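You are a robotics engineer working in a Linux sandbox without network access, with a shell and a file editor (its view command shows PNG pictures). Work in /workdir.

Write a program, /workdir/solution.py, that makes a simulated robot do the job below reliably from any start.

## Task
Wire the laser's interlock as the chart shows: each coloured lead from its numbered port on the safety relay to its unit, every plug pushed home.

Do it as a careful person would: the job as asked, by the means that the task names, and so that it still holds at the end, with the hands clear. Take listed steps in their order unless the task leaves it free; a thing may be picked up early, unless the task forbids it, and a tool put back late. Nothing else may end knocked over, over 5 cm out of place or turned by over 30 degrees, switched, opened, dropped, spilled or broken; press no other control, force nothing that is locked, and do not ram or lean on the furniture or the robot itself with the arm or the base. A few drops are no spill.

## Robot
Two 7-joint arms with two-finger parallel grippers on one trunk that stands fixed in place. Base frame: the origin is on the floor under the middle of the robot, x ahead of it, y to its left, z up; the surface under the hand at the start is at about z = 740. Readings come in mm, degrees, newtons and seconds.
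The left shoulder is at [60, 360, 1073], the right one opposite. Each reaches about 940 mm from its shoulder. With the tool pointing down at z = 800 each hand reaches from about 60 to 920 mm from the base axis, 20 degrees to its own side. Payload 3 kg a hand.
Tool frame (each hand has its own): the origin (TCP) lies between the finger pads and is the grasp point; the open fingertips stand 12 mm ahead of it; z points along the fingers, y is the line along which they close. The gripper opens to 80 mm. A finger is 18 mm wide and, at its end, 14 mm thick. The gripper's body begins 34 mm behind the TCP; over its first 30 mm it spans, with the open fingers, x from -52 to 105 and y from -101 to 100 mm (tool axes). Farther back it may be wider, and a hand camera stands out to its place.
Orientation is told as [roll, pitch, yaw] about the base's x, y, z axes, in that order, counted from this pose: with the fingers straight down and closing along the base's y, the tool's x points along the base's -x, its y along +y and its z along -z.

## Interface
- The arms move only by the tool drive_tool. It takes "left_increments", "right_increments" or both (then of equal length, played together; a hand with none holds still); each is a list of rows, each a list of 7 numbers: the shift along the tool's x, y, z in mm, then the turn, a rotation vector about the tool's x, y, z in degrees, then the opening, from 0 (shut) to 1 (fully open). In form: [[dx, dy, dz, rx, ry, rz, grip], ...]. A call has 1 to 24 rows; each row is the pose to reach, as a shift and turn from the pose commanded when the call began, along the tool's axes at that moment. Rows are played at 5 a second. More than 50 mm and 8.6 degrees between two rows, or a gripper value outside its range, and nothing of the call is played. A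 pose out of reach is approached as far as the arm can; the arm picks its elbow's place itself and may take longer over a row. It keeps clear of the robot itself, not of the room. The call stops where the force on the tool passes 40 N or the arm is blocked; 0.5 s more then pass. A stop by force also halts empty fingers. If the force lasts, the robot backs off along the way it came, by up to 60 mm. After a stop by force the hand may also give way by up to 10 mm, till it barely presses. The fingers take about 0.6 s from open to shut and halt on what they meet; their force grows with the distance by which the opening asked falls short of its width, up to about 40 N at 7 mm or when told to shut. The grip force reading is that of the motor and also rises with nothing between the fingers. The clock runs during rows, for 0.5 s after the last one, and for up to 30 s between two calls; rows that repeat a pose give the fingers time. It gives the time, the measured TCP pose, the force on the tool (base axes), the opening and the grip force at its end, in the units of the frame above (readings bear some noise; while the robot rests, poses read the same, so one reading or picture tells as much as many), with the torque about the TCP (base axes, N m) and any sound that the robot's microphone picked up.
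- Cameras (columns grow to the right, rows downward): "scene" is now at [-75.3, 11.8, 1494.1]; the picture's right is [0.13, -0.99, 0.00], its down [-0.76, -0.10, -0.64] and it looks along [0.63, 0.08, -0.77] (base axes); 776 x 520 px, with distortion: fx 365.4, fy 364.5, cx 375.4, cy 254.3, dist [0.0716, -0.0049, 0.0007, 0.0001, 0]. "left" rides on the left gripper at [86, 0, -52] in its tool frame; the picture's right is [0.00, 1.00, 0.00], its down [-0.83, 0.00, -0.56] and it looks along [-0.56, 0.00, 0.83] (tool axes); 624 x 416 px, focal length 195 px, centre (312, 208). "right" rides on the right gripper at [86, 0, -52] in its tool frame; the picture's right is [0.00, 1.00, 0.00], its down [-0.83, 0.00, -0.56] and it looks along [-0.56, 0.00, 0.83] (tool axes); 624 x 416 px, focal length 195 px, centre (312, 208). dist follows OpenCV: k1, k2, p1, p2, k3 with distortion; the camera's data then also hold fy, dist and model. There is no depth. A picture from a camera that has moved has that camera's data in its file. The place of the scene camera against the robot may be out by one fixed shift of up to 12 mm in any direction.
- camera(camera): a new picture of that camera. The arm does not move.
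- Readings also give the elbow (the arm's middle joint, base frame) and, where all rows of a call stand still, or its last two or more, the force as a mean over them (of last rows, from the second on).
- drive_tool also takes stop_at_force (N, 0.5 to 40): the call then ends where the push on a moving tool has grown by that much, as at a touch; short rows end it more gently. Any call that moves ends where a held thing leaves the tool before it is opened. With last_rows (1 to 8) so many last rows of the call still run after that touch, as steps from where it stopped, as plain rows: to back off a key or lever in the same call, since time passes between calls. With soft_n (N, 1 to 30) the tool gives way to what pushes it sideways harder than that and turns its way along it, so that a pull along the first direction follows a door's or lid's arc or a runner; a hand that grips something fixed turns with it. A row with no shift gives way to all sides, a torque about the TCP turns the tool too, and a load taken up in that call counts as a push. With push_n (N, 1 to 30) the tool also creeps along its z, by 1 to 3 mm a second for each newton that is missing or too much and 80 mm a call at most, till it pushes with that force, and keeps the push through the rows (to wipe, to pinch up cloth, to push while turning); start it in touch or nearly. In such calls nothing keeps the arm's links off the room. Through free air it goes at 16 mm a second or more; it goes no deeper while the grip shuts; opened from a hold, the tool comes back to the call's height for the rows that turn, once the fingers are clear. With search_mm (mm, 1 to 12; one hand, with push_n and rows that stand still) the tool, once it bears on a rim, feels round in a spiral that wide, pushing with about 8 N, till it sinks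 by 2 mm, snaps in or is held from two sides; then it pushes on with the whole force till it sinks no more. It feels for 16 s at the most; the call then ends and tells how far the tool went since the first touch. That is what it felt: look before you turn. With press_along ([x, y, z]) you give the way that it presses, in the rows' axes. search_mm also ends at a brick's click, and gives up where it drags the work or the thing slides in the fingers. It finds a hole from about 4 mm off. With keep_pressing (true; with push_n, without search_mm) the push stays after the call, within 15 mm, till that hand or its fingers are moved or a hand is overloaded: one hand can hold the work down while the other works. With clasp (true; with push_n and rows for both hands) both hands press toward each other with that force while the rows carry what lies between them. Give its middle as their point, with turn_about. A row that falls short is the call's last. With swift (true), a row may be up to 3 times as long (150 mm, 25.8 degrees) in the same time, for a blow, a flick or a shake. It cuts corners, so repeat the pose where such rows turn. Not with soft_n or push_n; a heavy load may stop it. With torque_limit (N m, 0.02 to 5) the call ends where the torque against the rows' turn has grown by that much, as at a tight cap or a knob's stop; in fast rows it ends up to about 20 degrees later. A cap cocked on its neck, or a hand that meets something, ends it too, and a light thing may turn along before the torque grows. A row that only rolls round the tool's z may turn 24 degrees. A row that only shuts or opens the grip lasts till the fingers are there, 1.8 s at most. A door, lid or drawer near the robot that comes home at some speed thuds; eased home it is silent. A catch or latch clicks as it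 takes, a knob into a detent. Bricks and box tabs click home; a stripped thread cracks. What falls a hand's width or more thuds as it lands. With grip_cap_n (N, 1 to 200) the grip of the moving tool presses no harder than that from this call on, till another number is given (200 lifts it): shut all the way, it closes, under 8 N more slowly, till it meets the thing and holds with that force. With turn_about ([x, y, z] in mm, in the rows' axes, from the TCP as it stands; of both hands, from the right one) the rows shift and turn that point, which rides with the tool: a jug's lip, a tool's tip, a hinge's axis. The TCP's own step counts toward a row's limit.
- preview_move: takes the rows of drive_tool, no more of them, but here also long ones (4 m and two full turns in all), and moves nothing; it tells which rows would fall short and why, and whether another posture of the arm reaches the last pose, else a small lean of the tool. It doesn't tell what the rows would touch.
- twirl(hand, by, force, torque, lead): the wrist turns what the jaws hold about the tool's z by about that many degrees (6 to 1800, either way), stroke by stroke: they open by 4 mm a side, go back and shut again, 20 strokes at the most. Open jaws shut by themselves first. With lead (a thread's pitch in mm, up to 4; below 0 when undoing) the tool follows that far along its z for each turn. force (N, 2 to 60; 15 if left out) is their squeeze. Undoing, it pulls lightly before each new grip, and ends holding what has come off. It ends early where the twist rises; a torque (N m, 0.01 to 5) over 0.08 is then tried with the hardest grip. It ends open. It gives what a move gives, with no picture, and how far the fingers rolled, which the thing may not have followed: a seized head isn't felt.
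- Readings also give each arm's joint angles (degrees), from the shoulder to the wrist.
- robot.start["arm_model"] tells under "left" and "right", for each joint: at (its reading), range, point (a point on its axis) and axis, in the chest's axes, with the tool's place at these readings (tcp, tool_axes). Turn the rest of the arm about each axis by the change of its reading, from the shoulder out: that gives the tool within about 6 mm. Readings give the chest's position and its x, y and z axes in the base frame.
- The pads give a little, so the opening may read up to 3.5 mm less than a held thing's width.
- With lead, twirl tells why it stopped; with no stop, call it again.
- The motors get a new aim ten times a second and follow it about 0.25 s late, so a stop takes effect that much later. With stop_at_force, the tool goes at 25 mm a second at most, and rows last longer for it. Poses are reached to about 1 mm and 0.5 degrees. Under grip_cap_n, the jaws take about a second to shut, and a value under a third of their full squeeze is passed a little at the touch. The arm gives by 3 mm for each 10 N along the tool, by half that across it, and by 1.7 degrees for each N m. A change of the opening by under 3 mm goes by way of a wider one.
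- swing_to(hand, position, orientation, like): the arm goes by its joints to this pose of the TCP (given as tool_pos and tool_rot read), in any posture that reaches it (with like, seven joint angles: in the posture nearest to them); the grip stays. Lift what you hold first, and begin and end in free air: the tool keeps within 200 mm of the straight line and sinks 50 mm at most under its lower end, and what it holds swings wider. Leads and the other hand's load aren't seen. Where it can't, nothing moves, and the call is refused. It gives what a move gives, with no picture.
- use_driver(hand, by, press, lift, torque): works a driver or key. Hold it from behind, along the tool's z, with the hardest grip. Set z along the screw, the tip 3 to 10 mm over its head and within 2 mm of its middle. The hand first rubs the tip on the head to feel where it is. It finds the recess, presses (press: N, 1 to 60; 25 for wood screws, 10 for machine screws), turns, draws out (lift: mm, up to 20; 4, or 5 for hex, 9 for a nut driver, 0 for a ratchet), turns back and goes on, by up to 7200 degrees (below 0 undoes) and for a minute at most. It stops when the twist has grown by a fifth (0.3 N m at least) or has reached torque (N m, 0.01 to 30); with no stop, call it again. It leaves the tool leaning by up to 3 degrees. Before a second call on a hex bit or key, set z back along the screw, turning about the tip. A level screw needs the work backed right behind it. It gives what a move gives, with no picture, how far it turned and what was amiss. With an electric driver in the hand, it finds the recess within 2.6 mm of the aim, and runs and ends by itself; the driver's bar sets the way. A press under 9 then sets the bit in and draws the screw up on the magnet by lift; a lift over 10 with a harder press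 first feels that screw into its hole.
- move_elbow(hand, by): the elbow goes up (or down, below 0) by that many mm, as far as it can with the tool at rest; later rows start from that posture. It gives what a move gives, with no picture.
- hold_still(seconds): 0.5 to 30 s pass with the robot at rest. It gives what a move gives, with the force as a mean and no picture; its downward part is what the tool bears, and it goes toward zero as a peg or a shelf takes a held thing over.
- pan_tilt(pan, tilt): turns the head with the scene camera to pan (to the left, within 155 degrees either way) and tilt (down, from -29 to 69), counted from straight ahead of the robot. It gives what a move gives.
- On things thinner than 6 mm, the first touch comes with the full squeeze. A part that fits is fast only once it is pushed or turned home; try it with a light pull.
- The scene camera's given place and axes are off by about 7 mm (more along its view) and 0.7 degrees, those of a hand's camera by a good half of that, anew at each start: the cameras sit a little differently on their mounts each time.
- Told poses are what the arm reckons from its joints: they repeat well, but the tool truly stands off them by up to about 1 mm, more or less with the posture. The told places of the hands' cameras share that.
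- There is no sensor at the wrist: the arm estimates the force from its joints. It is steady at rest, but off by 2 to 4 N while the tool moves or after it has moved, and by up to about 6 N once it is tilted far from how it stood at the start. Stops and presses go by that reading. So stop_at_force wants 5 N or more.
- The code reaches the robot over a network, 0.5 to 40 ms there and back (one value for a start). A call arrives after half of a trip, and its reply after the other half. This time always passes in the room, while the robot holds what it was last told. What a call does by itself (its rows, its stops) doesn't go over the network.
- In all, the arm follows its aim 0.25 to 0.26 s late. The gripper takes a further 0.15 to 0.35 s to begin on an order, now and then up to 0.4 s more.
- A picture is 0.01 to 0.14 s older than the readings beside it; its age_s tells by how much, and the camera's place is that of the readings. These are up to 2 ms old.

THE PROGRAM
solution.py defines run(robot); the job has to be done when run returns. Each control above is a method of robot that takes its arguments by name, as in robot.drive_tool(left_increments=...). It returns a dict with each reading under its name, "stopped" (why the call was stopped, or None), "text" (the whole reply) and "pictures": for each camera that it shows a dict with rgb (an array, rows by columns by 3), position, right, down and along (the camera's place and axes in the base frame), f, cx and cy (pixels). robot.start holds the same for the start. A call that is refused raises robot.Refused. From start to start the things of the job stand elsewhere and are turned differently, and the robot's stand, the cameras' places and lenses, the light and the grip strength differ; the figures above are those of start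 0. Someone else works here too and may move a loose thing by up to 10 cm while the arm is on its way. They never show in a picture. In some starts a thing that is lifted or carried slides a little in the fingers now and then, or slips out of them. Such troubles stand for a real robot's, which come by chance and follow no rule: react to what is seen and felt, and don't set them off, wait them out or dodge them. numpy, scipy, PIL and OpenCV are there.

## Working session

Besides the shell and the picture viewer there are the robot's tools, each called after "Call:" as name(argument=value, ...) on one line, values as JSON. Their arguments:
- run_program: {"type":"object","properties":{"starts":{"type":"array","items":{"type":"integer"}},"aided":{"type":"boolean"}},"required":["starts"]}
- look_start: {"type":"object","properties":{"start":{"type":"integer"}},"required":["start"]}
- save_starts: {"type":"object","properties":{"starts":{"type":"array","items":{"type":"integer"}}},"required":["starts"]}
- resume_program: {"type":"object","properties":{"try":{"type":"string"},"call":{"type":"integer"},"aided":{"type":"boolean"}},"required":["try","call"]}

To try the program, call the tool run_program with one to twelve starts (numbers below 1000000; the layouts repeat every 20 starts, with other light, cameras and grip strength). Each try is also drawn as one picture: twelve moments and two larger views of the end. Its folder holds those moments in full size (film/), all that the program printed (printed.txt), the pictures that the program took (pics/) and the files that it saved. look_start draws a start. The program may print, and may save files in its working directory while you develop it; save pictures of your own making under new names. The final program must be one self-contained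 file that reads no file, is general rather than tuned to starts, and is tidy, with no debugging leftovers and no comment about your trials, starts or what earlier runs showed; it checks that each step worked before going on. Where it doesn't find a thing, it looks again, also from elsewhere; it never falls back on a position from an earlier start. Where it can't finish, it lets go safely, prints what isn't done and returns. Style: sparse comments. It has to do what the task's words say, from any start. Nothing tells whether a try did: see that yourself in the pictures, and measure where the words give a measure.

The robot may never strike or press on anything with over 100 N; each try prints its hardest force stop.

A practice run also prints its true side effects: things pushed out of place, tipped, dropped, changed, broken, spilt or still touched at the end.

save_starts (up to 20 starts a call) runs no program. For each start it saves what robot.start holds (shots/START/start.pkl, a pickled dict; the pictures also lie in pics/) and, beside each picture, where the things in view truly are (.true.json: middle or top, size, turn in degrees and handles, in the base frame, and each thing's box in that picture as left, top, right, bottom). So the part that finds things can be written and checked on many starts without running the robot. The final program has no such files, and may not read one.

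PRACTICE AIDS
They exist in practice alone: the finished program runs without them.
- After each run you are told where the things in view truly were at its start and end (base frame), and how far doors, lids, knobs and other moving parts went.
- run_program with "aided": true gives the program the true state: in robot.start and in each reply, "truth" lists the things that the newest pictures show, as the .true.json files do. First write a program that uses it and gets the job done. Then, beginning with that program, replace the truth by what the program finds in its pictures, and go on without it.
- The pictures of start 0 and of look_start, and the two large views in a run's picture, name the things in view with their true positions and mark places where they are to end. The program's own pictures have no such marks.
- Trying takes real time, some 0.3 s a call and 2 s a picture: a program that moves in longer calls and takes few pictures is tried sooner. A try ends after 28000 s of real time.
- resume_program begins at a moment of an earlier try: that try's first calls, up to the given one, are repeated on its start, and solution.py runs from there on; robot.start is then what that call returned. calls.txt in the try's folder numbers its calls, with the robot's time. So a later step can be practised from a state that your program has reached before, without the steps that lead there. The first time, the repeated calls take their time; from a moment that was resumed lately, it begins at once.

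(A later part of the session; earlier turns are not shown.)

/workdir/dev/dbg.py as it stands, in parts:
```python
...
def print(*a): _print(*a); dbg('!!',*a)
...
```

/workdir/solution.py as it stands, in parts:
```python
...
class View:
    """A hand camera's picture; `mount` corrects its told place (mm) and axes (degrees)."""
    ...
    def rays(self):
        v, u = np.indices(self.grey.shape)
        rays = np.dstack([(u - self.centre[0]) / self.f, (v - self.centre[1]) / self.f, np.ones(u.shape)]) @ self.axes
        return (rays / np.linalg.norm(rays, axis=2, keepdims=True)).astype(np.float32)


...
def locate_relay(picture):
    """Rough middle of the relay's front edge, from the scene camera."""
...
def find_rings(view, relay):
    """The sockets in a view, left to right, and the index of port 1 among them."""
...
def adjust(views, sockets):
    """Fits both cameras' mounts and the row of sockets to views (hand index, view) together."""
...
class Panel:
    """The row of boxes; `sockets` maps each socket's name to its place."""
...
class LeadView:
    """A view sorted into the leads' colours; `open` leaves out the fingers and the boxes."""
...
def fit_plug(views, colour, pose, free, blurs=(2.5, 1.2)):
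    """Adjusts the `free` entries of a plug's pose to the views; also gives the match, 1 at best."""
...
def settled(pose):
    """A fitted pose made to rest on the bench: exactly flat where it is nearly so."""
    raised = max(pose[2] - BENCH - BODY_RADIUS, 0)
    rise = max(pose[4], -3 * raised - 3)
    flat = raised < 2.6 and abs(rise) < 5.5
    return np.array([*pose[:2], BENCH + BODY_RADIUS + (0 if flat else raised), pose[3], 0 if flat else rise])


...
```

View /tmp/m103b.png

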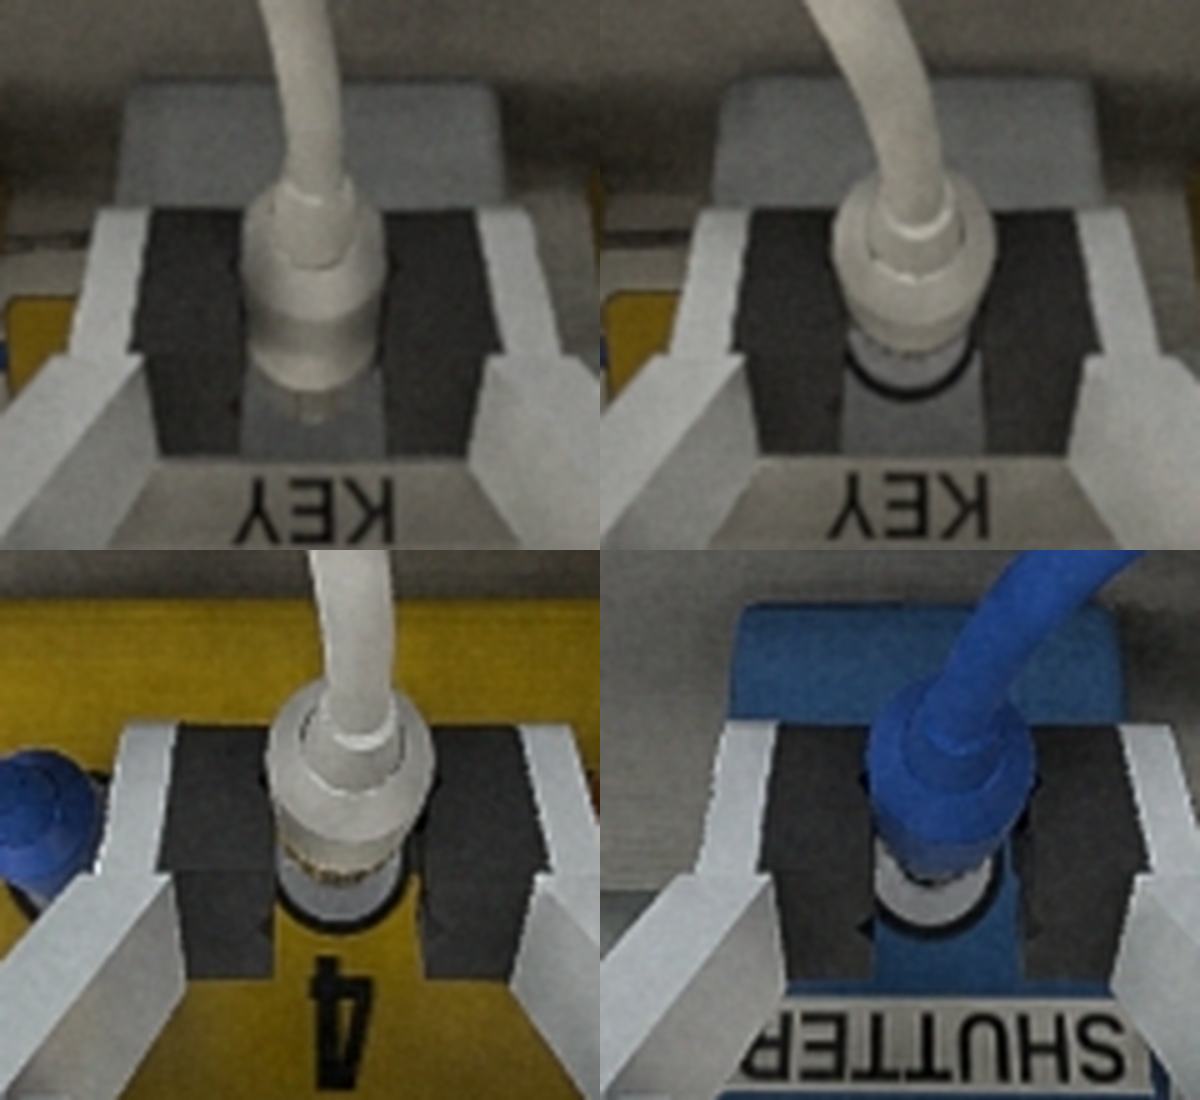

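```bash
cd /workdir; cat dev/dbg.py; ls runs | sed 's/_.*//' | sort | uniq -c | tr '\n' ' '; head -70 runs/023_start4/dbg.txt | cut -c1-220
```

```text
import pickle as _pk, time as _time, traceback as _tb
LOG=[]; _f=open('dbg.txt','w'); _N=[0,0.0]
np.set_printoptions(precision=1,suppress=True,linewidth=220)
def dbg(*a): _f.write('%3d %4.0f '%tuple(_N)+' '.join(map(str,a))+'\n'); _f.flush()
_print=print
def print(*a): _print(*a); dbg('!!',*a)
def extra(r): return [l[:130] for l in r['text'].split('\n') if l and not l.startswith(('left_','right_','chest','head','time_s','left joints','right joints','stops so far'))]
class _Robot:
    def __init__(s,r): s.r=r; s.start=r.start; s.Refused=r.Refused; s.last=None
    def __getattr__(s,n):
        def call(**k):
            if n=='swing_to':
                h=JOB[0].hands[k['hand']=='right']; p=h.arm.chain(np.linspace(h.joints,k['like'],20))[0]; sw='max x %d (ends %d %d) min z %d'%(p[:,0].max(),p[0,0],p[-1,0],p[:,2].min())
            try: r=getattr(s.r,n)(**k)
            except s.Refused as e: dbg('!! REFUSED',n,e); raise
            _N[0]+=1; _N[1]=r.get('time_s',_N[1]); s.last=r
            if n=='swing_to': dbg('   swing',k['hand'],np.array(k['position']),sw)
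            return r
        return call
def _wrap(cls,name):
    def deco(f):
        old=getattr(cls,name); setattr(cls,name,lambda self,*a,**k:f(old,self,*a,**k))
    return deco
JOB=[None]
Hand.force=property(lambda s:np.array(s.reply[s.side+'_contact_force'],float))
def _rel(p):
    P=JOB[0] and JOB[0].panel
    return np.array(p[:3])-([P.face,P.sockets['port 3'][1],BENCH] if P else 0)
@_wrap(Job,'__init__')
def _(old,self,robot): JOB[0]=self; old(self,robot)
@_wrap(Hand,'look')
def _(old,self):
    v=old(self); import sys
    fr=sys._getframe(2); names=[]
    while fr and len(names)<6: names.append(fr.f_code.co_name); fr=fr.f_back
    tag=[n for n in names if n not in('look','_','<lambda>','visit')][0]; self.truth=self.robot.last.get('truth')
    if len(LOG)%5==0: _save()
    LOG.append(dict(n=_N[0],tag=tag,side=self.side,mount=self.mount.copy(),pos=self.pos.copy(),angles=self.angles.copy(),gap=self.gap,truth=self.truth,seated=set(JOB[0].seated),colour=getattr(JOB[0],'_c',None)))
    return v
@_wrap(Hand,'play')
def _(old,self,poses,**o):
    r=old(self,poses,**o); e=extra(self.reply)
    er=self.pos-poses[-1][0]; tu=Rotation.from_matrix(self.rot@poses[-1][1].T).as_rotvec(degrees=True)
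    if not o and (np.linalg.norm(er)>2.5 or np.linalg.norm(tu)>1.2): dbg('   OFF',er,tu,'F',self.force,self.joints)
    if o or r or e or (self.opening in(0,24) and len(poses)==4 and poses[0] is poses[1]): dbg('   play',self.side[0],{k:v for k,v in o.items() if k!='press_along'},_rel(self.pos),'F',self.force,'gap',self.gap,e)
    return r
@_wrap(Planner,'best')
def _(old,self):
    t=_time.process_time(); m=old(self); L=self.layout
    dbg('SEE',{c:[tuple(int(x) for x in (*_rel(p)[:2],p[3])) for p in P] for c,P in L.plugs.items() if P},{c:o for c,o in self.over.items() if o},'parks',self.parks)
    if m: dbg('MOVE',m.hand.side,m.colour,_rel(m.pose),round(m.pose[3]),'->',m.socket or _rel(m.route[-1][0]),'hoist %d at %d'%(_rel(m.route[4][0])[1],-_rel(m.route[4][0])[0]) if any(l.rows for l in m.route) else '',m.source or '','grip %.1f'%m.grip.cost,'cpu %.1f'%(_time.process_time()-t)); self.job._c=m.colour
    return m
def _truth(hand,colour,near):
    T=[t for t in getattr(hand,'truth',None) or [] if t['name']==colour+' plug']
    if not T: return None
    t=min(T,key=lambda t:np.linalg.norm(np.array(t['centre'])-near)); a=wrap(t['yaw']+90)
    return np.array(t['centre'])-5*heading(a)-near,float(a),t['tilt']
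_grips=grips
def grips(panel,pose,obs):
    g=_grips(panel,pose,obs); import sys
    if sys._getframe(1).f_code.co_name=='take' and g: dbg('   close',_rel(pose),pose[3:],'best %.1f'%g[0].cost,np.array(g[0].angles),g[0].opening,g[0].back,'truth',[_truth(h,JOB[0]._c,pose[:3]) for h in JOB[0].hands if abs(h.pos[1]-pose[1])<60 and h.pos[2]<900])
    return g
@_wrap(Job,'held_height')
def _(old,self,hand,colour,back):
    r=old(self,hand,colour,back); dbg('   held',round(r,1),'back',back,'truth',_truth(hand,colour,hand.pos)); return r
@_wrap(Job,'find_panel')
def _(old,self):
    old(self); dbg('PANEL',round(self.panel.face,1),round(self.panel.sockets['port 3'][1],1),self.hands[0].mount,self.hands[1].mount,{c:[int(_rel(self.panel.sockets[e])[1]) for e in E] for c,E in self.ends.items()})
@_wrap(Job,'inspect')
def _(old,self,todo,*a):
    r=old(self,todo,*a)
    if todo: dbg('INSPECT',{e[0]+e[-1]:(round(float(r[e]),1) if e in r else None) for e in todo})
    return r
def _save(): _pk.dump(dict(log=LOG,sockets=JOB[0].panel and JOB[0].panel.sockets),open('log.pkl','wb'))
_run=run
def run(robot):
    try: _run(_Robot(robot))
    except Exception: dbg('!! CRASH',_tb.format_exc())
    finally:
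        import resource; dbg('END',len(JOB[0].seated),'MB',resource.getrusage(resource.RUSAGE_SELF).ru_maxrss//1024); _save()
      1 002       1 003       1 004       8 005       3 006       1 007       1 008       1 009       3 010       4 011       8 012       6 013       8 014       1 015       1 016       1 017       1 018       1 019       6 020       4 021       8 022       8 023       7 024   0    0 !! MODE AB
  4    8    swing right [ 530.   -53.7 1000. ] max x 574 (ends 399 529) min z 999
  9   16    swing right [ 540.  -176.3 1000. ] max x 539 (ends 539 539) min z 922
 24   37    swing left [ 540.   103.7 1000. ] max x 539 (ends 398 539) min z 826
 38   54    OFF [ 3.2 -0.8  2. ] [ 0.   0.  -0.3] F [-0.8 -0.2 -0.5] [-131.3   70.4  114.8  138.3  -58.8   90.8   11.2]
 39   59    OFF [ 1.4 -2.3 -1.3] [ 0.   0.2 -0.3] F [ 0.1 -1.4 -0.2] [-56.4  24.1  98.5 121.1 -45.1  55.5  64.2]
 42   62 PANEL 745.0 -3.8 [ -4.2   0.9 -10.2   0.   -0.2  -0.4] [ 0.4  2.6  3.9  0.1 -0.3 -0.2] {'green': [73, -169], 'red': [264, 36], 'orange': [0, -264], 'white': [169, -36], 'blue': [-73, -358]}
 50   74 SEE {'red': [(-59, 187, -12), (-85, 70, -13)], 'orange': [(-124, 348, -1), (-128, 228, -2)], 'green': [(-97, -175, 31), (-159, -71, 30)], 'blue': [(-73, 17, 7), (-58, -102, 6)], 'white': [(-94, -306, -5), (-106,
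 50   74 MOVE right white [-253.5 -400.7    3. ] -46 -> [-235.  -407.2   45. ] hoist -407 at 235 cable grip 0.0 cpu 0.4
 58   83 SEE {'red': [(-85, 70, -12), (-60, 187, -11)], 'orange': [(-125, 348, -1), (-129, 228, -2)], 'green': [(-97, -174, 30), (-159, -70, 31)], 'blue': [(-58, -102, 6), (-73, 17, 6)], 'white': [(-106, -425, -4), (-93,
 58   83 MOVE left orange [-234.5  349.8    3. ] 9 -> [-235.   352.8   45. ] hoist 352 at 235 cable grip 0.0 cpu 0.5
 64   95    swing right [ 530. -451.  980.] max x 530 (ends 530 529) min z 883
 67   97 SEE {'red': [(-85, 70, -12), (-59, 187, -12)], 'orange': [(-129, 228, -2), (-125, 348, -1)], 'green': [(-97, -176, 31), (-158, -71, 29)], 'blue': [(-58, -103, 7), (-73, 17, 6)], 'white': [(-106, -425, -5), (-94,
 67   97 MOVE right white [-252.5 -402.5    3. ] -43 -> [-235.  -407.2   45. ] hoist -407 at 235 cable grip 0.0 cpu 0.4
 75  108 SEE {'red': [(-85, 70, -13), (-59, 187, -12)], 'orange': [(-124, 348, -2), (-128, 228, -1)], 'green': [(-97, -175, 31), (-158, -71, 30)], 'blue': [(-73, 17, 8), (-57, -102, 6)], 'white': [(-94, -306, -5), (-106,
 75  108 MOVE right white [-252.3 -402.5    3. ] -43 -> [-235.  -407.2   45. ] hoist -407 at 235 cable grip 0.0 cpu 0.4
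 79  119    play r {'stop_at_force': 6} [-252.1 -402.8   13.2] F [ 0.7 -2.  -0.2] gap 25.5 []
 80  120    play r {} [-252.1 -402.8   13.2] F [ 0.7 -1.9 -0.2] gap 3.8 []
 84  134    play r {'stop_at_force': 8} [-234.6 -408.3   17.3] F [ 1.1 -1.4 -0.4] gap 3.8 []
 92  146    OFF [ 1.3  0.7 -2.1] [0.6 0.5 0. ] F [-0.3  0.  -0.1] [-73.5  39.1  93.3 130.2 -41.7  66.   44.9]
 95  149 SEE {'red': [(-85, 70, -13), (-60, 187, -12)], 'orange': [(-124, 348, -2), (-128, 228, -1)], 'green': [(-97, -175, 31), (-158, -71, 29)], 'blue': [(-73, 17, 7), (-57, -102, 7)], 'white': [(-133, -499, -89), (-17
 95  149 MOVE left red [-60.5 187.8   7.3] -13 -> unit of port 2   grip 0.0 cpu 0.5
103  160    close [-59.9 187.6   7.3] [-12.7   0. ] best 0.0 [  0.  -25.  -12.7] 26.0 1.5 truth [(array([ 0.1, -0.7, -0.3]), -12.0, 90)]
108  166    play l {'stop_at_force': 8} [-60.6 188.2  16.7] F [-1.2  1.4  0.5] gap 26.2 []
109  167    play l {} [-60.5 188.2  16.8] F [-1.   1.5  0.8] gap 13.6 []
112  170    held -1.5 back 35.0 truth (array([  0.5,   0.1, -10. ]), 0.0, 90)
114  174    play l {'stop_at_force': 8} [-25.8 264.1  49.5] F [ 0.6 -0.5 -2.2] gap 13.6 ["stopped in row 13 (left hand): the force on the tool changed by as much as was asked; the commanded pose now lies on the row's lin
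115  176    play l {'push_n': 22} [-20.7 264.   49.6] F [-24.2   0.5   0.3] gap 13.6 ['heard: snap']
116  178    play l {'push_n': 5} [-20.8 264.1  49.5] F [-4.7 -2.5 -2.9] gap 13.6 []
117  180    play l {} [-19.5 264.3  49.8] F [-1.2 -0.4 -0.7] gap 23.8 []
127  193 SEE {'red': [(-84, 73, -26)], 'orange': [(-128, 228, -1), (-124, 348, -1)], 'green': [(-97, -176, 31), (-158, -71, 30)], 'blue': [(-73, 17, 6), (-57, -103, 7)], 'white': [(-133, -500, -89), (-171, -543, -62)]} {
127  193 MOVE left red [-21.7 264.6  39.9] 0 -> unit of port 2 hoist 164 at 50 unit of port 2 grip 0.0 cpu 0.4
135  205 SEE {'red': [(-84, 73, -26)], 'orange': [(-124, 348, -1), (-129, 228, -1)], 'green': [(-158, -71, 31), (-96, -175, 31)], 'blue': [(-57, -102, 7), (-73, 17, 6)], 'white': [(-133, -499, -88), (-171, -542, -64)]} {
135  205 MOVE left red [-21.7 264.6  39.9] 0 -> unit of port 2 hoist 164 at 50 unit of port 2 grip 0.0 cpu 0.3
141  216    swing left [530. 349. 980.] max x 530 (ends 530 529) min z 904
144  218 SEE {'red': [(-83, 72, -25)], 'orange': [(-128, 228, -2), (-124, 348, -1)], 'green': [(-97, -175, 32), (-158, -71, 29)], 'blue': [(-73, 16, 7), (-58, -103, 7)], 'white': [(-172, -541, -63), (-133, -503, -87)]} {
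144  218 MOVE left red [-21.7 264.6  39.9] 0 -> unit of port 2 hoist 164 at 50 unit of port 2 grip 0.0 cpu 0.4
152  229 SEE {'red': [(-83, 72, -25)], 'orange': [(-124, 348, -2), (-128, 228, -1)], 'green': [(-97, -175, 31), (-159, -71, 30)], 'blue': [(-73, 17, 6), (-57, -102, 7)], 'white': [(-133, -501, -89), (-171, -543, -63)]} {
152  229 MOVE left red [-21.7 264.6  39.9] 0 -> unit of port 2 hoist 164 at 50 unit of port 2 grip 0.0 cpu 0.4
156  242    play l {'stop_at_force': 8} [-23.7 265.3  48.5] F [-0.7 -1.8  0.2] gap 23.4 []
157  244    play l {} [-24.1 264.1  48.4] F [-2.  -3.4  0.1] gap 14.0 []
158  246    play l {} [-58.2 264.6  49. ] F [0.1 0.1 0.1] gap 14.0 ['heard: pop']
164  260    held 0.2 back 35.0 truth (array([ 3.3, -0.1, -8.7]), 0.0, 90)
166  263    play l {'stop_at_force': 8} [-29.  263.5  48.9] F [-0.9 -1.3 -2.2] gap 13.6 ["stopped in row 11 (left hand): the force on the tool changed by as much as was asked; the commanded pose now lies on the row's lin
167  265    play l {'push_n': 22} [-23.5 263.8  48.3] F [-21.9   0.3   3.1] gap 13.6 ['heard: snap']
168  267    play l {'push_n': 5} [-23.5 263.8  48.2] F [-5.6 -0.4 -3. ] gap 13.6 []
169  269    play l {} [-22.5 264.   49.3] F [-2.2 -1.1 -1.6] gap 23.8 []
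179  281 SEE {'red': [(-159, 137, -36)], 'orange': [(-129, 228, -2), (-124, 348, -2)], 'green': [(-97, -176, 31), (-159, -72, 32)], 'blue': [(-73, 17, 7), (-58, -103, 7)], 'white': [(-133, -503, -87), (-171, -543, -61)]}
179  281 MOVE left red [-159.3  137.7    7.3] -36 -> port 2   grip 0.0 cpu 0.3
182  292    swing left [530.  133.8 980. ] max x 530 (ends 530 529) min z 921
188  297    close [-159.   137.6    7.3] [-35.9   0. ] best 0.0 [  0.  -25.  -35.9] 26.0 1.5 truth [(array([-0. , -0.8, -0.3]), -36.0, 90)]
193  303    play l {'stop_at_force': 8} [-160.5  138.9   16.9] F [ 0.2 -1.   0.9] gap 26.2 []
194  305    play l {} [-160.5  138.6   16.7] F [-0.1 -0.4  0.9] gap 13.6 []
197  309    held -0.1 back 35.0 truth (array([ 2.4, -0. , -9.5]), -1.0, 90)
199  313    play l {'stop_at_force': 8} [-27.9  36.1  49.3] F [-3.6  0.5 -0.8] gap 13.6 ["stopped in row 11 (left hand): the force on the tool changed by as much as was asked; the commanded pose now lies on the row's lin
200  314    play l {'push_n': 22} [-22.5  35.8  49.4] F [-22.6   4.5   2.9] gap 13.6 ['heard: snap']
201  316    play l {'push_n': 5} [-22.5  35.9  49.2] F [-4.9 -1.8 -0.6] gap 13.6 []
202  318    play l {} [-21.5  37.   49.3] F [-2.1 -1.4 -0.4] gap 23.8 []
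206  325    swing left [530. 239. 980.] max x 542 (ends 530 529) min z 939
213  333 SEE {'orange': [(-125, 348, -1), (-128, 228, -1)], 'green': [(-158, -71, 30), (-97, -175, 31)], 'blue': [(-57, -102, 6), (-75, 16, 5)], 'white': [(-132, -500, -88), (-171, -542, -63)]} {'orange': {'red'}, 'blue'
213  333 MOVE left green [ -97.3 -175.5    7.3] 31 -> [-95.  432.8  45. ] hoist 532 at 50  grip 0.0 cpu 0.6
216  344    swing left [530.  -59.4 980. ] max x 530 (ends 530 529) min z 903
222  350    close [ -97.1 -175.3    7.3] [29.  0.] best 0.0 [  0. -25.  29.] 26.0 1.5 truth []
227  356    play l {'stop_at_force': 8} [ -97.9 -175.7   16. ] F [-1.  -1.4  0.3] gap 26.2 []
228  358    play l {} [ -98.  -175.8   15.8] F [-0.7 -1.2  0.1] gap 14.0 []
234  381    play l {'stop_at_force': 8} [-94.5 433.6  17.9] F [-0.5 -0.5  0.8] gap 14.0 []
245  394 SEE {'orange': [(-124, 348, -1), (-129, 228, -1)], 'green': [(-148, 540, 21), (-92, 431, 12)], 'blue': [(-57, -103, 7), (-75, 16, 5)], 'white': [(-171, -542, -63), (-132, -500, -88)]} {'orange': {'red'}} parks 0
245  394 MOVE right blue [ -57.9 -103.     7.3] 7 -> unit of port 5 hoist -258 at 50  grip 0.0 cpu 0.3
253  408    close [ -58.  -101.7    7.3] [7.4 0. ] best 0.0 [  0.  -25.    7.4] 26.0 1.5 truth [(array([ 0. , -1.1, -0.3]), 7.0, 90)]
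258  414    play r {'stop_at_force': 8} [ -59.3 -102.1   15.7] F [ 0.4 -1.9 -0.3] gap 26.6 []
```

```bash
cd /workdir; cat src/40_plan.py
```

```text
Grip = namedtuple("Grip", "cost pos angles opening back")
Leg = namedtuple("Leg", "side y near hands")
Stage = namedtuple("Stage", "pos angles step rows", defaults=(LEVEL, 27.0, 0))
Move = namedtuple("Move", "colour hand pose grip route socket source")


def grips(panel, pose, obstacles):
    """Ways to take a plug between the fingers, best first."""
    found = []
    for turn, back, opening in itertools.product((0, 10, -10, 20, -20, 30, -30), (1.5, 5.0, 9.0), (26.0, 21.0)):
        yaw, wide = wrap(pose[3] + turn), opening + 0.45 * abs(turn)
        pos = pose[:3] - back * heading(pose[3], pose[4]) + GRIP_HEIGHT * UP
        ahead, aside = along_and_across(obstacles - pos[:2], yaw)
        room = np.max([abs(ahead - 1.5) - 9.5, 6 - abs(aside), abs(aside) - wide / 2 - 14], 0).min(initial=9.0)
        gap = panel.gap(pos, yaw)
        if gap > 3 and abs(yaw) < 160:
            cost = abs(turn) / 12 + (back - 1.5) / 5 + 0.7 * (opening < 26) + max(10 - gap, 0) / 5
            cost += max(6 - room, 0) / 2 + (9 - room) * (room < 0.5)
            found.append(Grip(cost, pos, (0.0, GRIP_PITCH, yaw), wide, back))
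    return sorted(found, key=lambda grip: grip.cost)


def stations_of(panel, move):
    """The way of a move: ready, two looks, over the plug, the grip, the route, and off again."""
    x, y = min(move.pose[0] + 45, panel.face - 65), move.pose[1]
    looks = move.hand.within_reach([(np.array([x, y + side, BENCH + 125]), DOWNWARD) for side in (45, -45)])
    ready = (np.array([panel.standoff, looks[0][0][1] - 45, BENCH + 240]), DOWNWARD)
    grip = [(move.grip.pos + height * UP, move.grip.angles) for height in (60, 0)]
    last, angles = move.route[-1][:2]
    finish = [(last + ([27, 0, 0] if move.socket else [0, 0, -28]), angles),
              ([last[0] - 25, last[1], SAFE_HEIGHT], angles)]
    return [ready, *([] if move.source else looks), *grip, *(stage[:2] for stage in move.route), *finish]


class Planner:
    """Chooses the next plug to move, the hand for it and its way. A side is 1 for left and -1 for right."""

    def __init__(self, job, layout):
        self.job, self.layout, self.panel = job, layout, job.panel
        self.open = {colour: [end for end in ends if end not in job.seated] for colour, ends in job.ends.items()}
        self.grips, self.reach = {}, {}
        self.rooms = {colour: layout.room(set(COLOURS) - {colour}) for colour in COLOURS if self.open[colour]}
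        self.spans = {colour: (self.panel.sockets[right][1] - 30, self.panel.sockets[left][1] + 30)
                      for colour, (left, right) in job.ends.items()}
        self.over = {colour: {upper for lower, upper, _ in layout.crossings if lower == colour}
                     for colour in self.rooms}
        self.servers = {end: self.hands_at(15, socket[1]) for end, socket in self.panel.sockets.items()}
        legs = {colour: [self.leg(colour, pose) for pose in layout.plugs[colour] if not self.shut_in(colour, pose)]
                for colour, ends in self.open.items() if len(ends) == 2}
        self.legs = {colour: own for colour, own in legs.items() if own}
        self.parks = self.parks_needed(self.legs, None, 2)

    def point(self, depth, y, height):
        return np.array([self.panel.face - depth, y, BENCH + height])

    def hands_at(self, depth, y, yaw=0):
        if (depth, y, yaw) not in self.reach:
            stations = [(self.point(depth, y, 16), (0, GRIP_PITCH, yaw)), (self.point(85, y, HOIST_HEIGHT), LEVEL)]
            self.reach[depth, y, yaw] = {hand for hand in self.job.hands if hand.reaches(stations)}
        return self.reach[depth, y, yaw]

    def grips_of(self, pose):
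        if tuple(pose) not in self.grips:
            lead = self.layout.views[self.layout.at(self.layout.nearest, pose)]
            self.grips[tuple(pose)] = grips(self.panel, pose, clutter([lead], pose, self.layout.others(pose)))
        return self.grips[tuple(pose)]

    def starters(self, colour, side):
        """The hands that can seat a lead's first plug when the rest of the lead lies to that side."""
        end = self.job.ends[colour][side > 0]
        return self.servers[end] & self.hands_at(85, self.panel.sockets[end][1] + 40 * side)

    def far_end(self, colour, pose):
        """Where the rest of a plug's lead lies, and on which side of the plug."""
        rest = [other[:3] for other in self.layout.plugs[colour] if other is not pose]
        cable = self.layout.cells[self.layout.cables[colour]]
        far = rest[0] if rest else cable.mean(0) if len(cable) else pose[:3]
        return far, 1 if (far - pose[:3]) @ heading(pose[3] + 90) > 0 else -1

    def leg(self, colour, pose):
        depth = self.panel.face - pose[0]
        free = any(grip.cost < 8 for grip in self.grips_of(pose))
        hands = self.hands_at(depth, pose[1], pose[3]) if free else set()
        return Leg(self.far_end(colour, pose)[1], pose[1], depth < LOOP_DEPTH, hands)

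    def parked_legs(self, y, side):
        far = y + 145 * side
        return [Leg(side, y, True, self.hands_at(105, y)), Leg(-side, far, True, self.hands_at(170, far))]

    def shut_in(self, colour, pose):
        """Whether a plug lies within the loop of a wired lead that passes over its cable."""
        loops = [self.spans[other] for other in self.over[colour] if not self.open[other]]
        return self.panel.face - pose[0] < LOOP_DEPTH and any(low < pose[1] < high for low, high in loops)

    def beneath(self, colour):
        return {other for other in self.over[colour] if self.open[other] and colour not in self.over[other]}

    def after_wiring(self, legs, colour):
        low, high = self.spans[colour]
        return {other: [leg for leg in own if not (leg.near and low < leg.y < high)]
                for other, own in legs.items() if other != colour}

    def after_parking(self, legs, colour):
        """The states that come of laying a lead beside all the others."""
        taken = [leg.y for other in legs if other != colour for leg in legs[other]]
        spots = max([self.panel.left - 90] + taken) + 135, min([self.panel.right + 90] + taken) - 135
        for leg, middle in itertools.product(legs[colour], spots):
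            y = round(middle) - 72 * leg.side
            land_y = y + 100 * leg.side
            on_bench = self.leeway(land_y, leg.side) > 40 and self.leeway(y, 0)
            if on_bench and leg.hands & self.hands_at(105, y) & self.hands_at(85, land_y):
                yield {**legs, colour: self.parked_legs(y, leg.side)}

    def workable(self, legs, unmoved, parks):
        """Whether the loose leads can be wired top first, each by a plug in the open, with so many laid aside."""
        if not all(legs.values()):
            return False
        free = [colour for colour in legs if colour not in unmoved or not self.beneath(colour) & unmoved]
        for colour in free:
            can_start = any(leg.hands & self.starters(colour, leg.side) for leg in legs[colour])
            if can_start and self.workable(self.after_wiring(legs, colour), unmoved - {colour}, parks):
                return True
        for colour in free if parks else ():
            if any(self.workable(state, unmoved - {colour}, parks - 1) for state in self.after_parking(legs, colour)):
                return True
        return not legs

    def parks_needed(self, legs, moved, most):
        if not all(legs.values()):
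            return most + 2
        unmoved = set(self.legs) - {moved}
        return next((parks for parks in range(most + 1) if self.workable(legs, unmoved, parks)), most + 1)

    def burden(self, colour, pose):
        """The risk that lifting a plug takes along the leads that lie on its cable; it is worst close to the plug."""
        cost = 0.0
        for other in self.over[colour]:
            places = [place for *pair, place in self.layout.crossings if pair == [colour, other]]
            apart = np.linalg.norm(places - pose[:3], axis=1).min()
            cost += 1 + (150 / max(apart, 70)) ** 2 if self.open[other] else (55 / max(apart, 40)) ** 2
        return UNDER * (cost + 1.5 * self.shut_in(colour, pose))

    def lift(self, grip, y):
        back = np.array([min(grip.pos[0], self.panel.face - 100), y, BENCH + 88])
        return [Stage(grip.pos + 25 * UP, grip.angles), Stage(back)]

    def hoisting_place(self, hand, far):
        return hand.within_reach([(self.point(95, far[1], HOIST_HEIGHT), LEVEL)])[0][0][1]

    def hoist(self, lift_y, depth, land_y, y):
        """Lifts the whole lead clear and lays its far plug down, briskly so that it cannot whirl."""
        rows = int(np.clip(8 + abs(land_y - lift_y) / 22, 10, 24))
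        return [Stage(self.point(95, lift_y, HOIST_HEIGHT - 100)),
                Stage(self.point(95, lift_y, HOIST_HEIGHT), rows=12),
                Stage(self.point(depth, land_y, HOIST_HEIGHT), rows=rows),
                Stage(self.point(depth + 55, land_y, HOIST_HEIGHT - 135), step=49.5),
                Stage(self.point(90, y, 90), step=30.0)]

    def approach(self, end):
        socket = self.panel.sockets[end]
        return [Stage(socket + [-72, 0, 45]), Stage(socket + [-56, 0, GRIP_HEIGHT])]

    def leeway(self, land_y, side):
        """How much bench is left beyond the place where a far plug is to land."""
        return self.layout.at(self.layout.edge_room, self.point(140, land_y + 100 * side, 0))

    def landing_cost(self, colour, depth, land_y, side):
        plug = self.point(depth + 83, land_y + 28 * side, 0) + np.arange(-35, 36, 7)[:, None] * heading(30 * side)
        room = np.minimum(self.layout.at(self.rooms[colour], plug), self.layout.at(self.layout.edge_room, plug))
        return max(45 - room.min(), 0) / 12 + max(24 - room[:7].min(), 0) / 4 + (depth - LANDINGS[0]) / 35

    def spot_room(self, colour, depth, y):
        area = grid(self.point(depth - 35, y + 10, 0), [0, -10, 0], [-10, 0, 0], 3, 7)
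        to_leads, to_edge = (self.layout.at(room, area).min() for room in (self.rooms[colour], self.layout.edge_room))
        return min(to_leads, to_edge - 20)

    def clear_spots(self, colour):
        """Places, best first, to lay down the loose plug of a lead whose other plug is seated."""
        seated, goal = sorted(self.job.ends[colour], key=self.open[colour].count)
        anchor, spots = self.panel.sockets[seated][1], []
        for depth, y in itertools.product(range(105, 200, 15), anchor + np.arange(-220, 221, 20)):
            room = self.spot_room(colour, depth, y)
            if 110 < np.hypot(depth - 25, y - anchor) < 250 and room > 0:
                stuck = not self.hands_at(depth, y) & self.servers[goal]
                cost = max(30 - room, 0) / 6 + abs(y - self.panel.sockets[goal][1]) / 200 + 2 * PARK * stuck
                spots.append((cost, depth, y))
        return [(cost, self.point(depth, y, 45)) for cost, depth, y in sorted(spots)]

    def near_spots(self, colour, y):
        spots = []
        for depth, aside in itertools.product((105, 125, 145), range(-40, 41, 20)):
            room = self.spot_room(colour, depth, y + aside)
            spots.append((max(30 - room, 0) / 6 + (depth + abs(aside)) / 40, depth, y + aside))
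        return [(cost, self.point(depth, y, 45)) for cost, depth, y in sorted(spots)]

    def lies_ready(self, colour, pose, y, side, end):
        """Whether a plug can stay where it is, bound for `end`, while its mate goes to the socket at y."""
        in_place = 70 < side * (pose[1] - y) < 220 and 70 < self.panel.face - pose[0] < 200 and abs(pose[3]) < 50
        return (in_place and self.leg(colour, pose).hands & self.servers[end]
                and any(grip.cost < 1 for grip in self.grips_of(pose)))

    def first_moves(self, hand, colour, pose, far, side):
        """Ways to seat a lead's first plug, as (cost, y to lift toward, route, socket)."""
        second, first = self.job.ends[colour][::side]
        y = self.panel.sockets[first][1]
        left = self.after_wiring(self.legs, colour)
        covered = sum(len(self.legs[other]) - len(own) for other, own in left.items())
        base = self.burden(colour, pose) + COVER * covered + PARK * self.parks_needed(left, colour, 2)
        for other in self.layout.plugs[colour] if len(self.open[colour]) == 2 else ():
            if other is not pose and abs(pose[1] - y) < 130 and self.lies_ready(colour, other, y, side, second):
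                yield base, (pose[1] + y) / 2, self.approach(first), first
        lift_y = self.hoisting_place(hand, far)
        base += 1 + abs(lift_y - far[1]) / 80
        for (offset, awkward), depth in itertools.product(LANDING_OFFSETS.items(), LANDINGS):
            land_y = y + side * offset
            stuck = not self.hands_at(depth + 83, land_y + 28 * side, 30 * side) & self.servers[second]
            cost = base + awkward + self.landing_cost(colour, depth, land_y, side) + PARK * stuck
            yield cost, pose[1], self.hoist(lift_y, depth, land_y, y) + self.approach(first), first

    def parking_moves(self, hand, colour, pose, far, side):
        """Ways to lay a whole lead aside."""
        lift_y = self.hoisting_place(hand, far)
        base = self.burden(colour, pose) + PARK * (self.parks + self.job.parks[colour] / 2)
        base += 1 + abs(lift_y - far[1]) / 80
        apart = self.layout.room(other for other in COLOURS if other != colour and self.open[other])
        for y in round(self.panel.middle) + np.arange(-760, 761, 20):
            land_y = y + 100 * side
            area = grid(self.point(70, y - 15 * side, 0), [0, 10 * side, 0], [-10, 0, 0], 20, 15)
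            room, leeway = self.layout.at(apart, area).min(), self.leeway(land_y, side)
            if room < 15 or not leeway or abs(y - pose[1]) < 30 or hand not in self.hands_at(105, y):
                continue
            parked = {**self.legs, colour: self.parked_legs(y, side)}
            useless = self.parks_needed(parked, colour, self.parks - 1) >= self.parks
            cost = base + 3.5 * PARK * useless + abs(y - pose[1]) / 400
            cost += max(55 - room, 0) / 20 + max(75 - leeway, 0) / 6
            for depth, down in itertools.product(LANDINGS, (95, 165)):
                room = self.spot_room(colour, down, y)
                if room > 12:
                    extra = max(30 - room, 0) / 6 + 3 * (down > 100) + self.landing_cost(colour, depth, land_y, side)
                    route = self.hoist(lift_y, depth, land_y, y) + [Stage(self.point(down, y, 45))]
                    yield cost + extra, pose[1], route, None

    def loose_lead_moves(self, hand, colour, pose, far, side):
        yield from self.first_moves(hand, colour, pose, far, side)
        yield from self.parking_moves(hand, colour, pose, far, side)

    def second_moves(self, colour, pose):
        end = self.open[colour][0]
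        yield -FINISH, 0.7 * pose[1] + 0.3 * self.panel.sockets[end][1], self.approach(end), end
        for cost, spot in self.clear_spots(colour)[:40]:
            yield PARK * (2 + self.job.parks[colour]) - FINISH + cost, spot[1], [Stage(spot)], None

    def by_loose_plug(self, hand, colour):
        for pose in self.layout.plugs[colour]:
            reached = [grip for grip in self.grips_of(pose) if hand.reaches([(grip.pos, grip.angles)])]
            if not reached:
                continue
            best_for_yaw = {grip.angles[2]: grip for grip in reached[::-1]}
            choices = sorted(best_for_yaw.values(), key=lambda grip: grip.cost)[:3]
            if len(self.open[colour]) == 1:
                ways = self.second_moves(colour, pose)
            else:
                ways = self.loose_lead_moves(hand, colour, pose, *self.far_end(colour, pose))
            for (cost, y, route, end), grip in itertools.product(ways, choices):
                cost += grip.cost + 5 * self.job.failed(colour, pose) ** 2
                yield cost, Move(colour, hand, pose, grip, self.lift(grip, y) + route, end, None)

    def by_seated_plug(self, hand, colour):
        """Ways to draw a lead's one seated plug and lay the lead anew."""
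        side = 1 if self.job.ends[colour][0] in self.open[colour] else -1
        source = self.job.ends[colour][side > 0]
        if hand not in self.servers[source]:
            return
        pose, grip = np.r_[self.panel.home(source), 0, 0], Grip(0.0, self.panel.grip(source), LEVEL, 23.0, 1.5)
        for cost, y, route, end in self.loose_lead_moves(hand, colour, pose, self.far_end(colour, pose)[0], side):
            yield cost - FINISH + 2 * DETOUR, Move(colour, hand, pose, grip, self.lift(grip, y) + route, end, source)

    def by_cable(self, hand, colour):
        """Ways to pinch a loose lead's cable, lift it and lay it out with its plugs toward the boxes."""
        free = np.minimum(self.rooms[colour], self.layout.edge_room)
        spots = [(self.layout.at(free, grid(self.point(80, y + 80, 0), [0, -10, 0], [-10, 0, 0], 17, 14)).min(), y)
                 for y in round(self.panel.middle) + np.arange(-600, 601, 40) if hand in self.hands_at(105, y)]
        for pose, rank in self.layout.pinches(colour, self.rooms[colour]):
            grip = Grip(0.0, pose[:3] + 10 * UP, (0, 0, pose[3]), 26.0, 0.0)
            across = (0, 0, np.copysign(90, pose[3]))
            for room, y in spots if self.panel.gap(grip.pos, pose[3]) > 30 else ():
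                route = [Stage(grip.pos + 25 * UP, grip.angles),
                         Stage(np.array([*pose[:2], BENCH + HOIST_HEIGHT]), across),
                         Stage(self.point(105, y, HOIST_HEIGHT), across, rows=24),
                         Stage(self.point(125, y, 230), across, 45.0),
                         Stage(self.point(235, y, 45), across, 45.0)]
                cost = 4 * DETOUR + rank + max(50 - room, 0) / 5 + abs(y - pose[1]) / 300 + self.burden(colour, pose)
                yield cost + 5 * self.job.failed(colour, pose), Move(colour, hand, pose, grip, route, None, CABLE)

    def options(self):
        for colour, hand in itertools.product(self.rooms, self.job.hands):
            yield from self.by_loose_plug(hand, colour)
            detours = self.job.detours[colour]
            if detours < 3:
                others = self.by_seated_plug if len(self.open[colour]) == 1 else self.by_cable
                yield from ((cost + DETOUR * detours, move) for cost, move in others(hand, colour))

    def best(self):
        """The cheapest move, the strain on the arm included; None if there is none."""
        least, best, tried = np.inf, None, Counter()
        for cost, move in sorted(self.options(), key=lambda option: option[0]):
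            if cost + 1.0 > least or tried.total() > (20 if best else 200):
                break
            kind = (move.hand, *move.pose, move.socket)
            if tried[kind] >= 12 or not move.hand.reaches(stage[:2] for stage in move.route[::-1]):
                continue
            stations = stations_of(self.panel, move)
            if move.hand.reaches(stations):
                tried[kind] += 1
                total = cost + move.hand.arm.best_posture(stations)[0] / 3
                if total < least:
                    least, best = total, move
        return best
```

```bash
cd /workdir; python3 - <<'E'
import glob,re
rows=[]
for f in sorted(glob.glob('runs/02[0-3]_*/dbg.txt')+glob.glob('runs/01[2-9]_*/dbg.txt')):
    cur=None
    for l in open(f):
        if ' MOVE ' in l: cur=dict(f=f[5:16],n=l.split()[0],c=l.split()[4],ev=[]); rows.append(cur)
        elif cur is None: continue
        elif ' close ' in l:
            m=re.findall(r'\[([^\]]*)\]',l); cur['z']=float(m[0].split()[2]); cur['rise']=float(m[1].split()[1]); 
            t=re.search(r'\), -?[\d.]+, (\d+)\)',l); cur['t0']=t and int(t.group(1))
        elif ' held ' in l:
            cur['held']=float(l.split()[3]); t=re.search(r'array\(\[([^\]]*)\]\), (-?[\d.]+), (\d+)\)',l); cur['t1']=t and (t.group(1).replace(' ',''),int(t.group(3)))
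        elif 'held' in cur and 'play' in l:
            cur['ev'].append(('S' if 'search' in l else 'f' if 'stop_at' in l else 'P' if "'push_n': 22" in l else 'p' if 'push_n' in l else 'o')+('!' if 'snap' in l else ''))
        elif '!!' in l: cur['ev'].append(l.strip()[12:50])
S=[r for r in rows if 'held' in r]
print(len(S))
for r in S:
    ev=' '.join(r['ev'][:14])
    if abs(r.get('rise',0))>0 or not ev.startswith(('f P! p o','f! P p o')) or (r.get('t1') and r['t1'][1]<85): print(r['f'],r['n'],r['c'],'z',r.get('z'),'rise',r.get('rise'),r.get('t0'),'held',r['held'],r.get('t1'),ev)
E
```

```text
Traceback (most recent call last):
  File "<stdin>", line 12, in <module>
ValueError: could not convert string to float: '[-8.39,'
```

```bash
cd /workdir; cat > dev/seatstat.py <<'E'
import glob,re,sys
rows=[]
for f in sorted(sum([glob.glob(f'runs/{p}_*/dbg.txt') for p in sys.argv[1:]],[])):
    cur=None
    for l in open(f):
        try:
            if ' MOVE ' in l: cur=dict(f=f[5:17],n=l.split()[0],c=l.split()[4],ev=[]); rows.append(cur)
            elif cur is None: continue
            elif ' close ' in l:
                m=re.findall(r'\[([^\]]*)\]',l); cur['z']=float(m[0].split()[2]); cur['rise']=float(m[1].split()[1]); 
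                t=re.search(r'\), -?[\d.]+, (\d+)\)',l); cur['t0']=t and int(t.group(1))
            elif ' held ' in l:
                cur['held']=float(l.split()[3]); t=re.search(r'array\(\[([^\]]*)\]\), (-?[\d.]+), (\d+)\)',l); cur['t1']=t and (' '.join(t.group(1).split()),int(t.group(3)))
            elif 'held' in cur and 'play' in l:
                cur['ev'].append(('S' if 'search' in l else 'f' if 'stop_at' in l else 'P' if "'push_n': 22" in l else 'p' if 'push_n' in l else 'o')+('!' if 'snap' in l else ''))
            elif '!!' in l: cur['ev'].append(l.strip()[12:50])
        except ValueError: pass
S=[r for r in rows if 'held' in r]
print(len(S))
for r in S:
    ev=' '.join(r['ev'][:14])
    if abs(r.get('rise',0))>0 or not ev.startswith(('f P! p o','f! P p o')) or (r.get('t1') and abs(r['t1'][1]-90)>5): print(r['f'],r['n'],r['c'],'z',r.get('z'),'rise',r.get('rise'),r.get('t0'),'held',r['held'],r.get('t1'),ev)
E
python3 dev/seatstat.py '01[4-9]' '02[0-3]'
```

```text
164
022_start43/ 151 orange z 7.3 rise 0.0 90 held 1.1 ('2.7, -0.5, -8.7', 91) f P p o
022_start43/ 394 white z 19.9 rise 7.9 101 held -4.5 ('2.5, -0.2, -8.6', 100) f S P p f P p o P! p o f o P
022_start47/ 436 orange z 11.4 rise -9.9 None held 1.0 ('15.8, 0.7, -8.7', 91) f P p o f o P p o All leads are wired as the chart shows
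022_start48/ 322 orange z 12.3 rise 0.9 90 held -0.5 ('6.3, 0.1, -9.5', 88) f P p o
022_start51/ 305 orange z 7.3 rise 0.0 90 held 0.1 ('2.5, -0.2, -9.6', 92) f P p o
022_start56/ 356 blue z 12.2 rise 1.3 92 held -0.2 ('2.9, 1. , -9.1', 92) f P! p o All leads are wired as the chart shows
023_start1/d 316 blue z 7.3 rise 0.0 90 held -0.3 ('3.1, -0.2, -9.8', 96) f P! p o
023_start13/ 288 blue z 7.3 rise 0.0 89 held 0.6 ('3. , 0.1, -8.5', 89) f P p o
023_start14/ 210 white z 10.9 rise -9.0 80 held 0.0 ('4.6, 0.2, -9.1', 89) f P p o
023_start14/ 306 green z 9.7 rise -5.7 83 held -0.0 ('5.4, -0.1, -9.4', 92) f P! p o
023_start15/ 309 orange z 12.4 rise -11.8 74 held 1.3 ('4.2, -0.8, -7.2', 85) f P! p o
023_start17/ 204 orange z 11.3 rise 1.3 83 held -1.6 ('2.8, -0.1, -11.6', 83) f P p o P! p o
023_start17/ 305 red z 10.0 rise -0.2 86 held 1.9 ('3. , -0.4, -7.8', 86) f P! p o
023_start18/ 442 orange z 10.2 rise 0.2 92 held -1.4 ('3.2, -0.2, -11.8', 93) f P! p o
023_start2/d 377 green z 8.8 rise -7.4 90 held 1.8 ('10.4, -4.6, -8.2', 99) f P p f P! p o
023_start2/d 453 white z 7.3 rise 0.0 90 held 0.0 ('0.1, 0.9, -9.', 99) f P p o P! p o
```

```bash
cd /workdir; cat dev/build.sh dev/inj.sh; cat dev/sub.py | head -20; cat src/20_panel.py | sed -n '/^class Panel/,$p'; sed -n 386,408p runs/024_start103/calls.txt | tr '\n' ';'; grep -n "MOVE\|close\|held" runs/022_start43/dbg.txt | tail -8 | cut -c1-200
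```

```text
#!/bin/sh
cd /workdir; if [ "$1" = final ]; then cat src/*.py > solution.py; else cat src/*.py dev/dbg.py > solution.py; fi; python3 -m py_compile solution.py; python3 -m pyflakes solution.py 2>/dev/null; date
#!/bin/sh
cd /workdir; cat src/*.py dev/dbg.py dev/inject.py > solution.py; echo "PICK=lambda s: $1" >> solution.py; python3 -m py_compile solution.py; date
def sub(path,*pairs):
    s=open('/workdir/'+path).read()
    for a,b in pairs:
        assert s.count(a)==1,(path,a,s.count(a))
        s=s.replace(a,b)
    open('/workdir/'+path,'w').write(s)
class Panel:
    """The row of boxes; `sockets` maps each socket's name to its place."""

    def __init__(self, sockets):
        self.sockets = sockets
        places = np.array(list(sockets.values()))
        self.face = places[:, 0].mean()
        self.right, self.left = places[:, 1].min() - 36, places[:, 1].max() + 36
        self.middle = (self.left + self.right) / 2
        self.standoff = float(np.clip(500.0, self.face - 215, self.face - 130))

    def home(self, end):
        """Where the middle of a seated plug's body is."""
        return self.sockets[end] - [GRIP_BACK - SEATED_DEPTH, 0, 0]

    def grip(self, end):
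        return self.home(end) + [-1.5, 0, GRIP_HEIGHT]

    def covers(self, y):
        return (y > self.right) & (y < self.left)

    def gap(self, pos, yaw):
        """How far a hand that grips at bench height stays from the boxes."""
        outline = pos + HAND_OUTLINE @ [heading(yaw), heading(yaw + 90)]
        beside = np.maximum(self.right - outline[:, 1], outline[:, 1] - self.left)
        return np.maximum(self.face - outline[:, 0], beside).min()
386 601.2 s drive_tool;387 602.8 s drive_tool;388 604.5 s drive_tool;389 606.7 s drive_tool;390 608.0 s drive_tool;391 609.0 s hold_still;392 609.0 s camera;393 611.7 s drive_tool;394 612.8 s drive_tool;395 613.8 s hold_still;396 613.8 s camera;397 617.3 s drive_tool;398 619.2 s drive_tool;399 623.6 s swing_to;400 625.1 s drive_tool;401 626.1 s hold_still;402 626.1 s camera;403 627.3 s drive_tool;404 628.3 s hold_still;405 628.3 s camera;406 630.4 s drive_tool;407 631.4 s hold_still;408 631.4 s camera;101:343  528    held 0.1 back 35.0 truth (array([ 1.1, -1. , -8.6]), -1.0, 91)
107:358  550 MOVE right white [ -26.2 -462.9    7.3] 20 -> port 4 hoist 42 at 85  grip 0.0 cpu 0.2
109:367  561    close [ -26.9 -462.3    7.3] [20.9  0. ] best 0.0 [  0.  -25.   20.9] 26.0 1.5 truth [(array([ 0.9,  0.6, -0.3]), 21.0, 90)]
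112:379  584    held 0.0 back 35.0 truth (array([ 3.3, -1.2, -8.7]), -1.0, 90)
118:394  606 MOVE left white [-127.2   32.6    7.3] -3 -> unit of port 4   grip 16.2 cpu 0.2
120:403  622    close [-129.1   41.5   19.9] [6.2 7.9] best 19.0 [  0.  -25.   36.2] 39.5 1.5 truth [(array([-0.2, -1. ,  0.1]), 7.0, 101)]
123:413  636    held -4.5 back 35.0 truth (array([ 2.5, -0.2, -8.6]), -3.0, 100)
129:422  671    play l {'push_n': 12, 'search_mm': 4} [-28.1 170.   44.9] F [-2.  -0.6  0.1] gap 13.3 ['the left tool went since the first touch: [6.5, -0.4, -5.8]', 'stopped in row 7 (left hand): it 
```

```bash
cd /workdir; cat > dev/t_103.py <<'E'
import sys,json,glob; sys.path.insert(0,'/workdir')
import numpy as np
from PIL import Image
import solution as S
np.set_printoptions(precision=1,suppress=True,linewidth=200)
R='runs/024_start103/pics/'
def pic(n):
    d=json.load(open(R+n+'.json')); d['rgb']=np.array(Image.open(R+n+'.png').convert('RGB')); return d
def view(n,mount=np.zeros(6)):
    p=pic(n); r,d,a=(np.array(p[k]) for k in('right','down','along'))
    x=-0.83*d-0.56*a; z=-0.56*d+0.83*a; x/=np.linalg.norm(x); z/=np.linalg.norm(z)
    tcp=np.array(p['position'])-86*x+52*z
    v=S.View(p,mount,tcp+12*x+15*z); v.tcp=tcp; return v
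relay=S.locate_relay(pic('004_scene'))
v=view('009_left'); so,first=S.find_rings(v,relay)
views=[(0,v)]+[(0,view(n+'_left')) for n in('015','019','022','026')]+[(1,view(n+'_right')) for n in('033','037','040','044')]
m,so,seen=S.adjust(views,so); print(m)
P=S.Panel({i:s for i,s in enumerate(so)})
L=[S.LeadView(view(n+'_left',m[0]),P) for n in('451','454','457')]
g=L[2].view.tcp-[0,0,64]; print(g)
pose,match=S.fit_plug(L[:2],'white',[g[0],g[1],747.3,10,0],[0,1,2,3,4],(6,2.5,1.2)); print(pose,match)
pose,match=S.fit_plug(L,'white',S.settled(pose),[0,1,2,3,4]); print(pose,match)
lead=S.LeadView(view('465_left',m[0]),P); tcp=lead.view.tcp; print(tcp)
for rise in(0,5,10,15,20):
    p=np.r_[tcp+[1.5,0,-9],0,rise]
    for _ in range(2):
        offset = lead.place - p[:3]
        crossing = offset - lead.rays * offset[0] / np.maximum(lead.rays[..., :1], 1e-3)
        lead.open = (abs(crossing[..., 1]) < 6) & (crossing[..., 2] > 1.5)
        p, match = S.fit_plug([lead], 'white', p, [1, 2], (2.0, 0.7))
    print(rise,p[2]-tcp[2]+9.5,match)
E
python3 dev/t_103.py
```

```text
[[-1.3 -1.2 -1.7 -0.2 -0.   0. ]
 [-4.2  2.5  2.6  0.2  0.2  0.1]]
[555.4 144.1 761.3]
[563.1 146.5 761.3  12.3   9.2] 0.9503132736140835
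[563.1 146.7 761.3  12.2  10. ] 0.9515823212645013
[639.9 264.3 789. ]
0 -0.8598223791451574 0.78624807782463
5 4.191267513207208 0.7409073969096363
10 -0.9026166277127459 0.7629954648723348
15 3.361846220070106 0.8280596053551675
20 2.6056353827696057 0.7921735336277084
```

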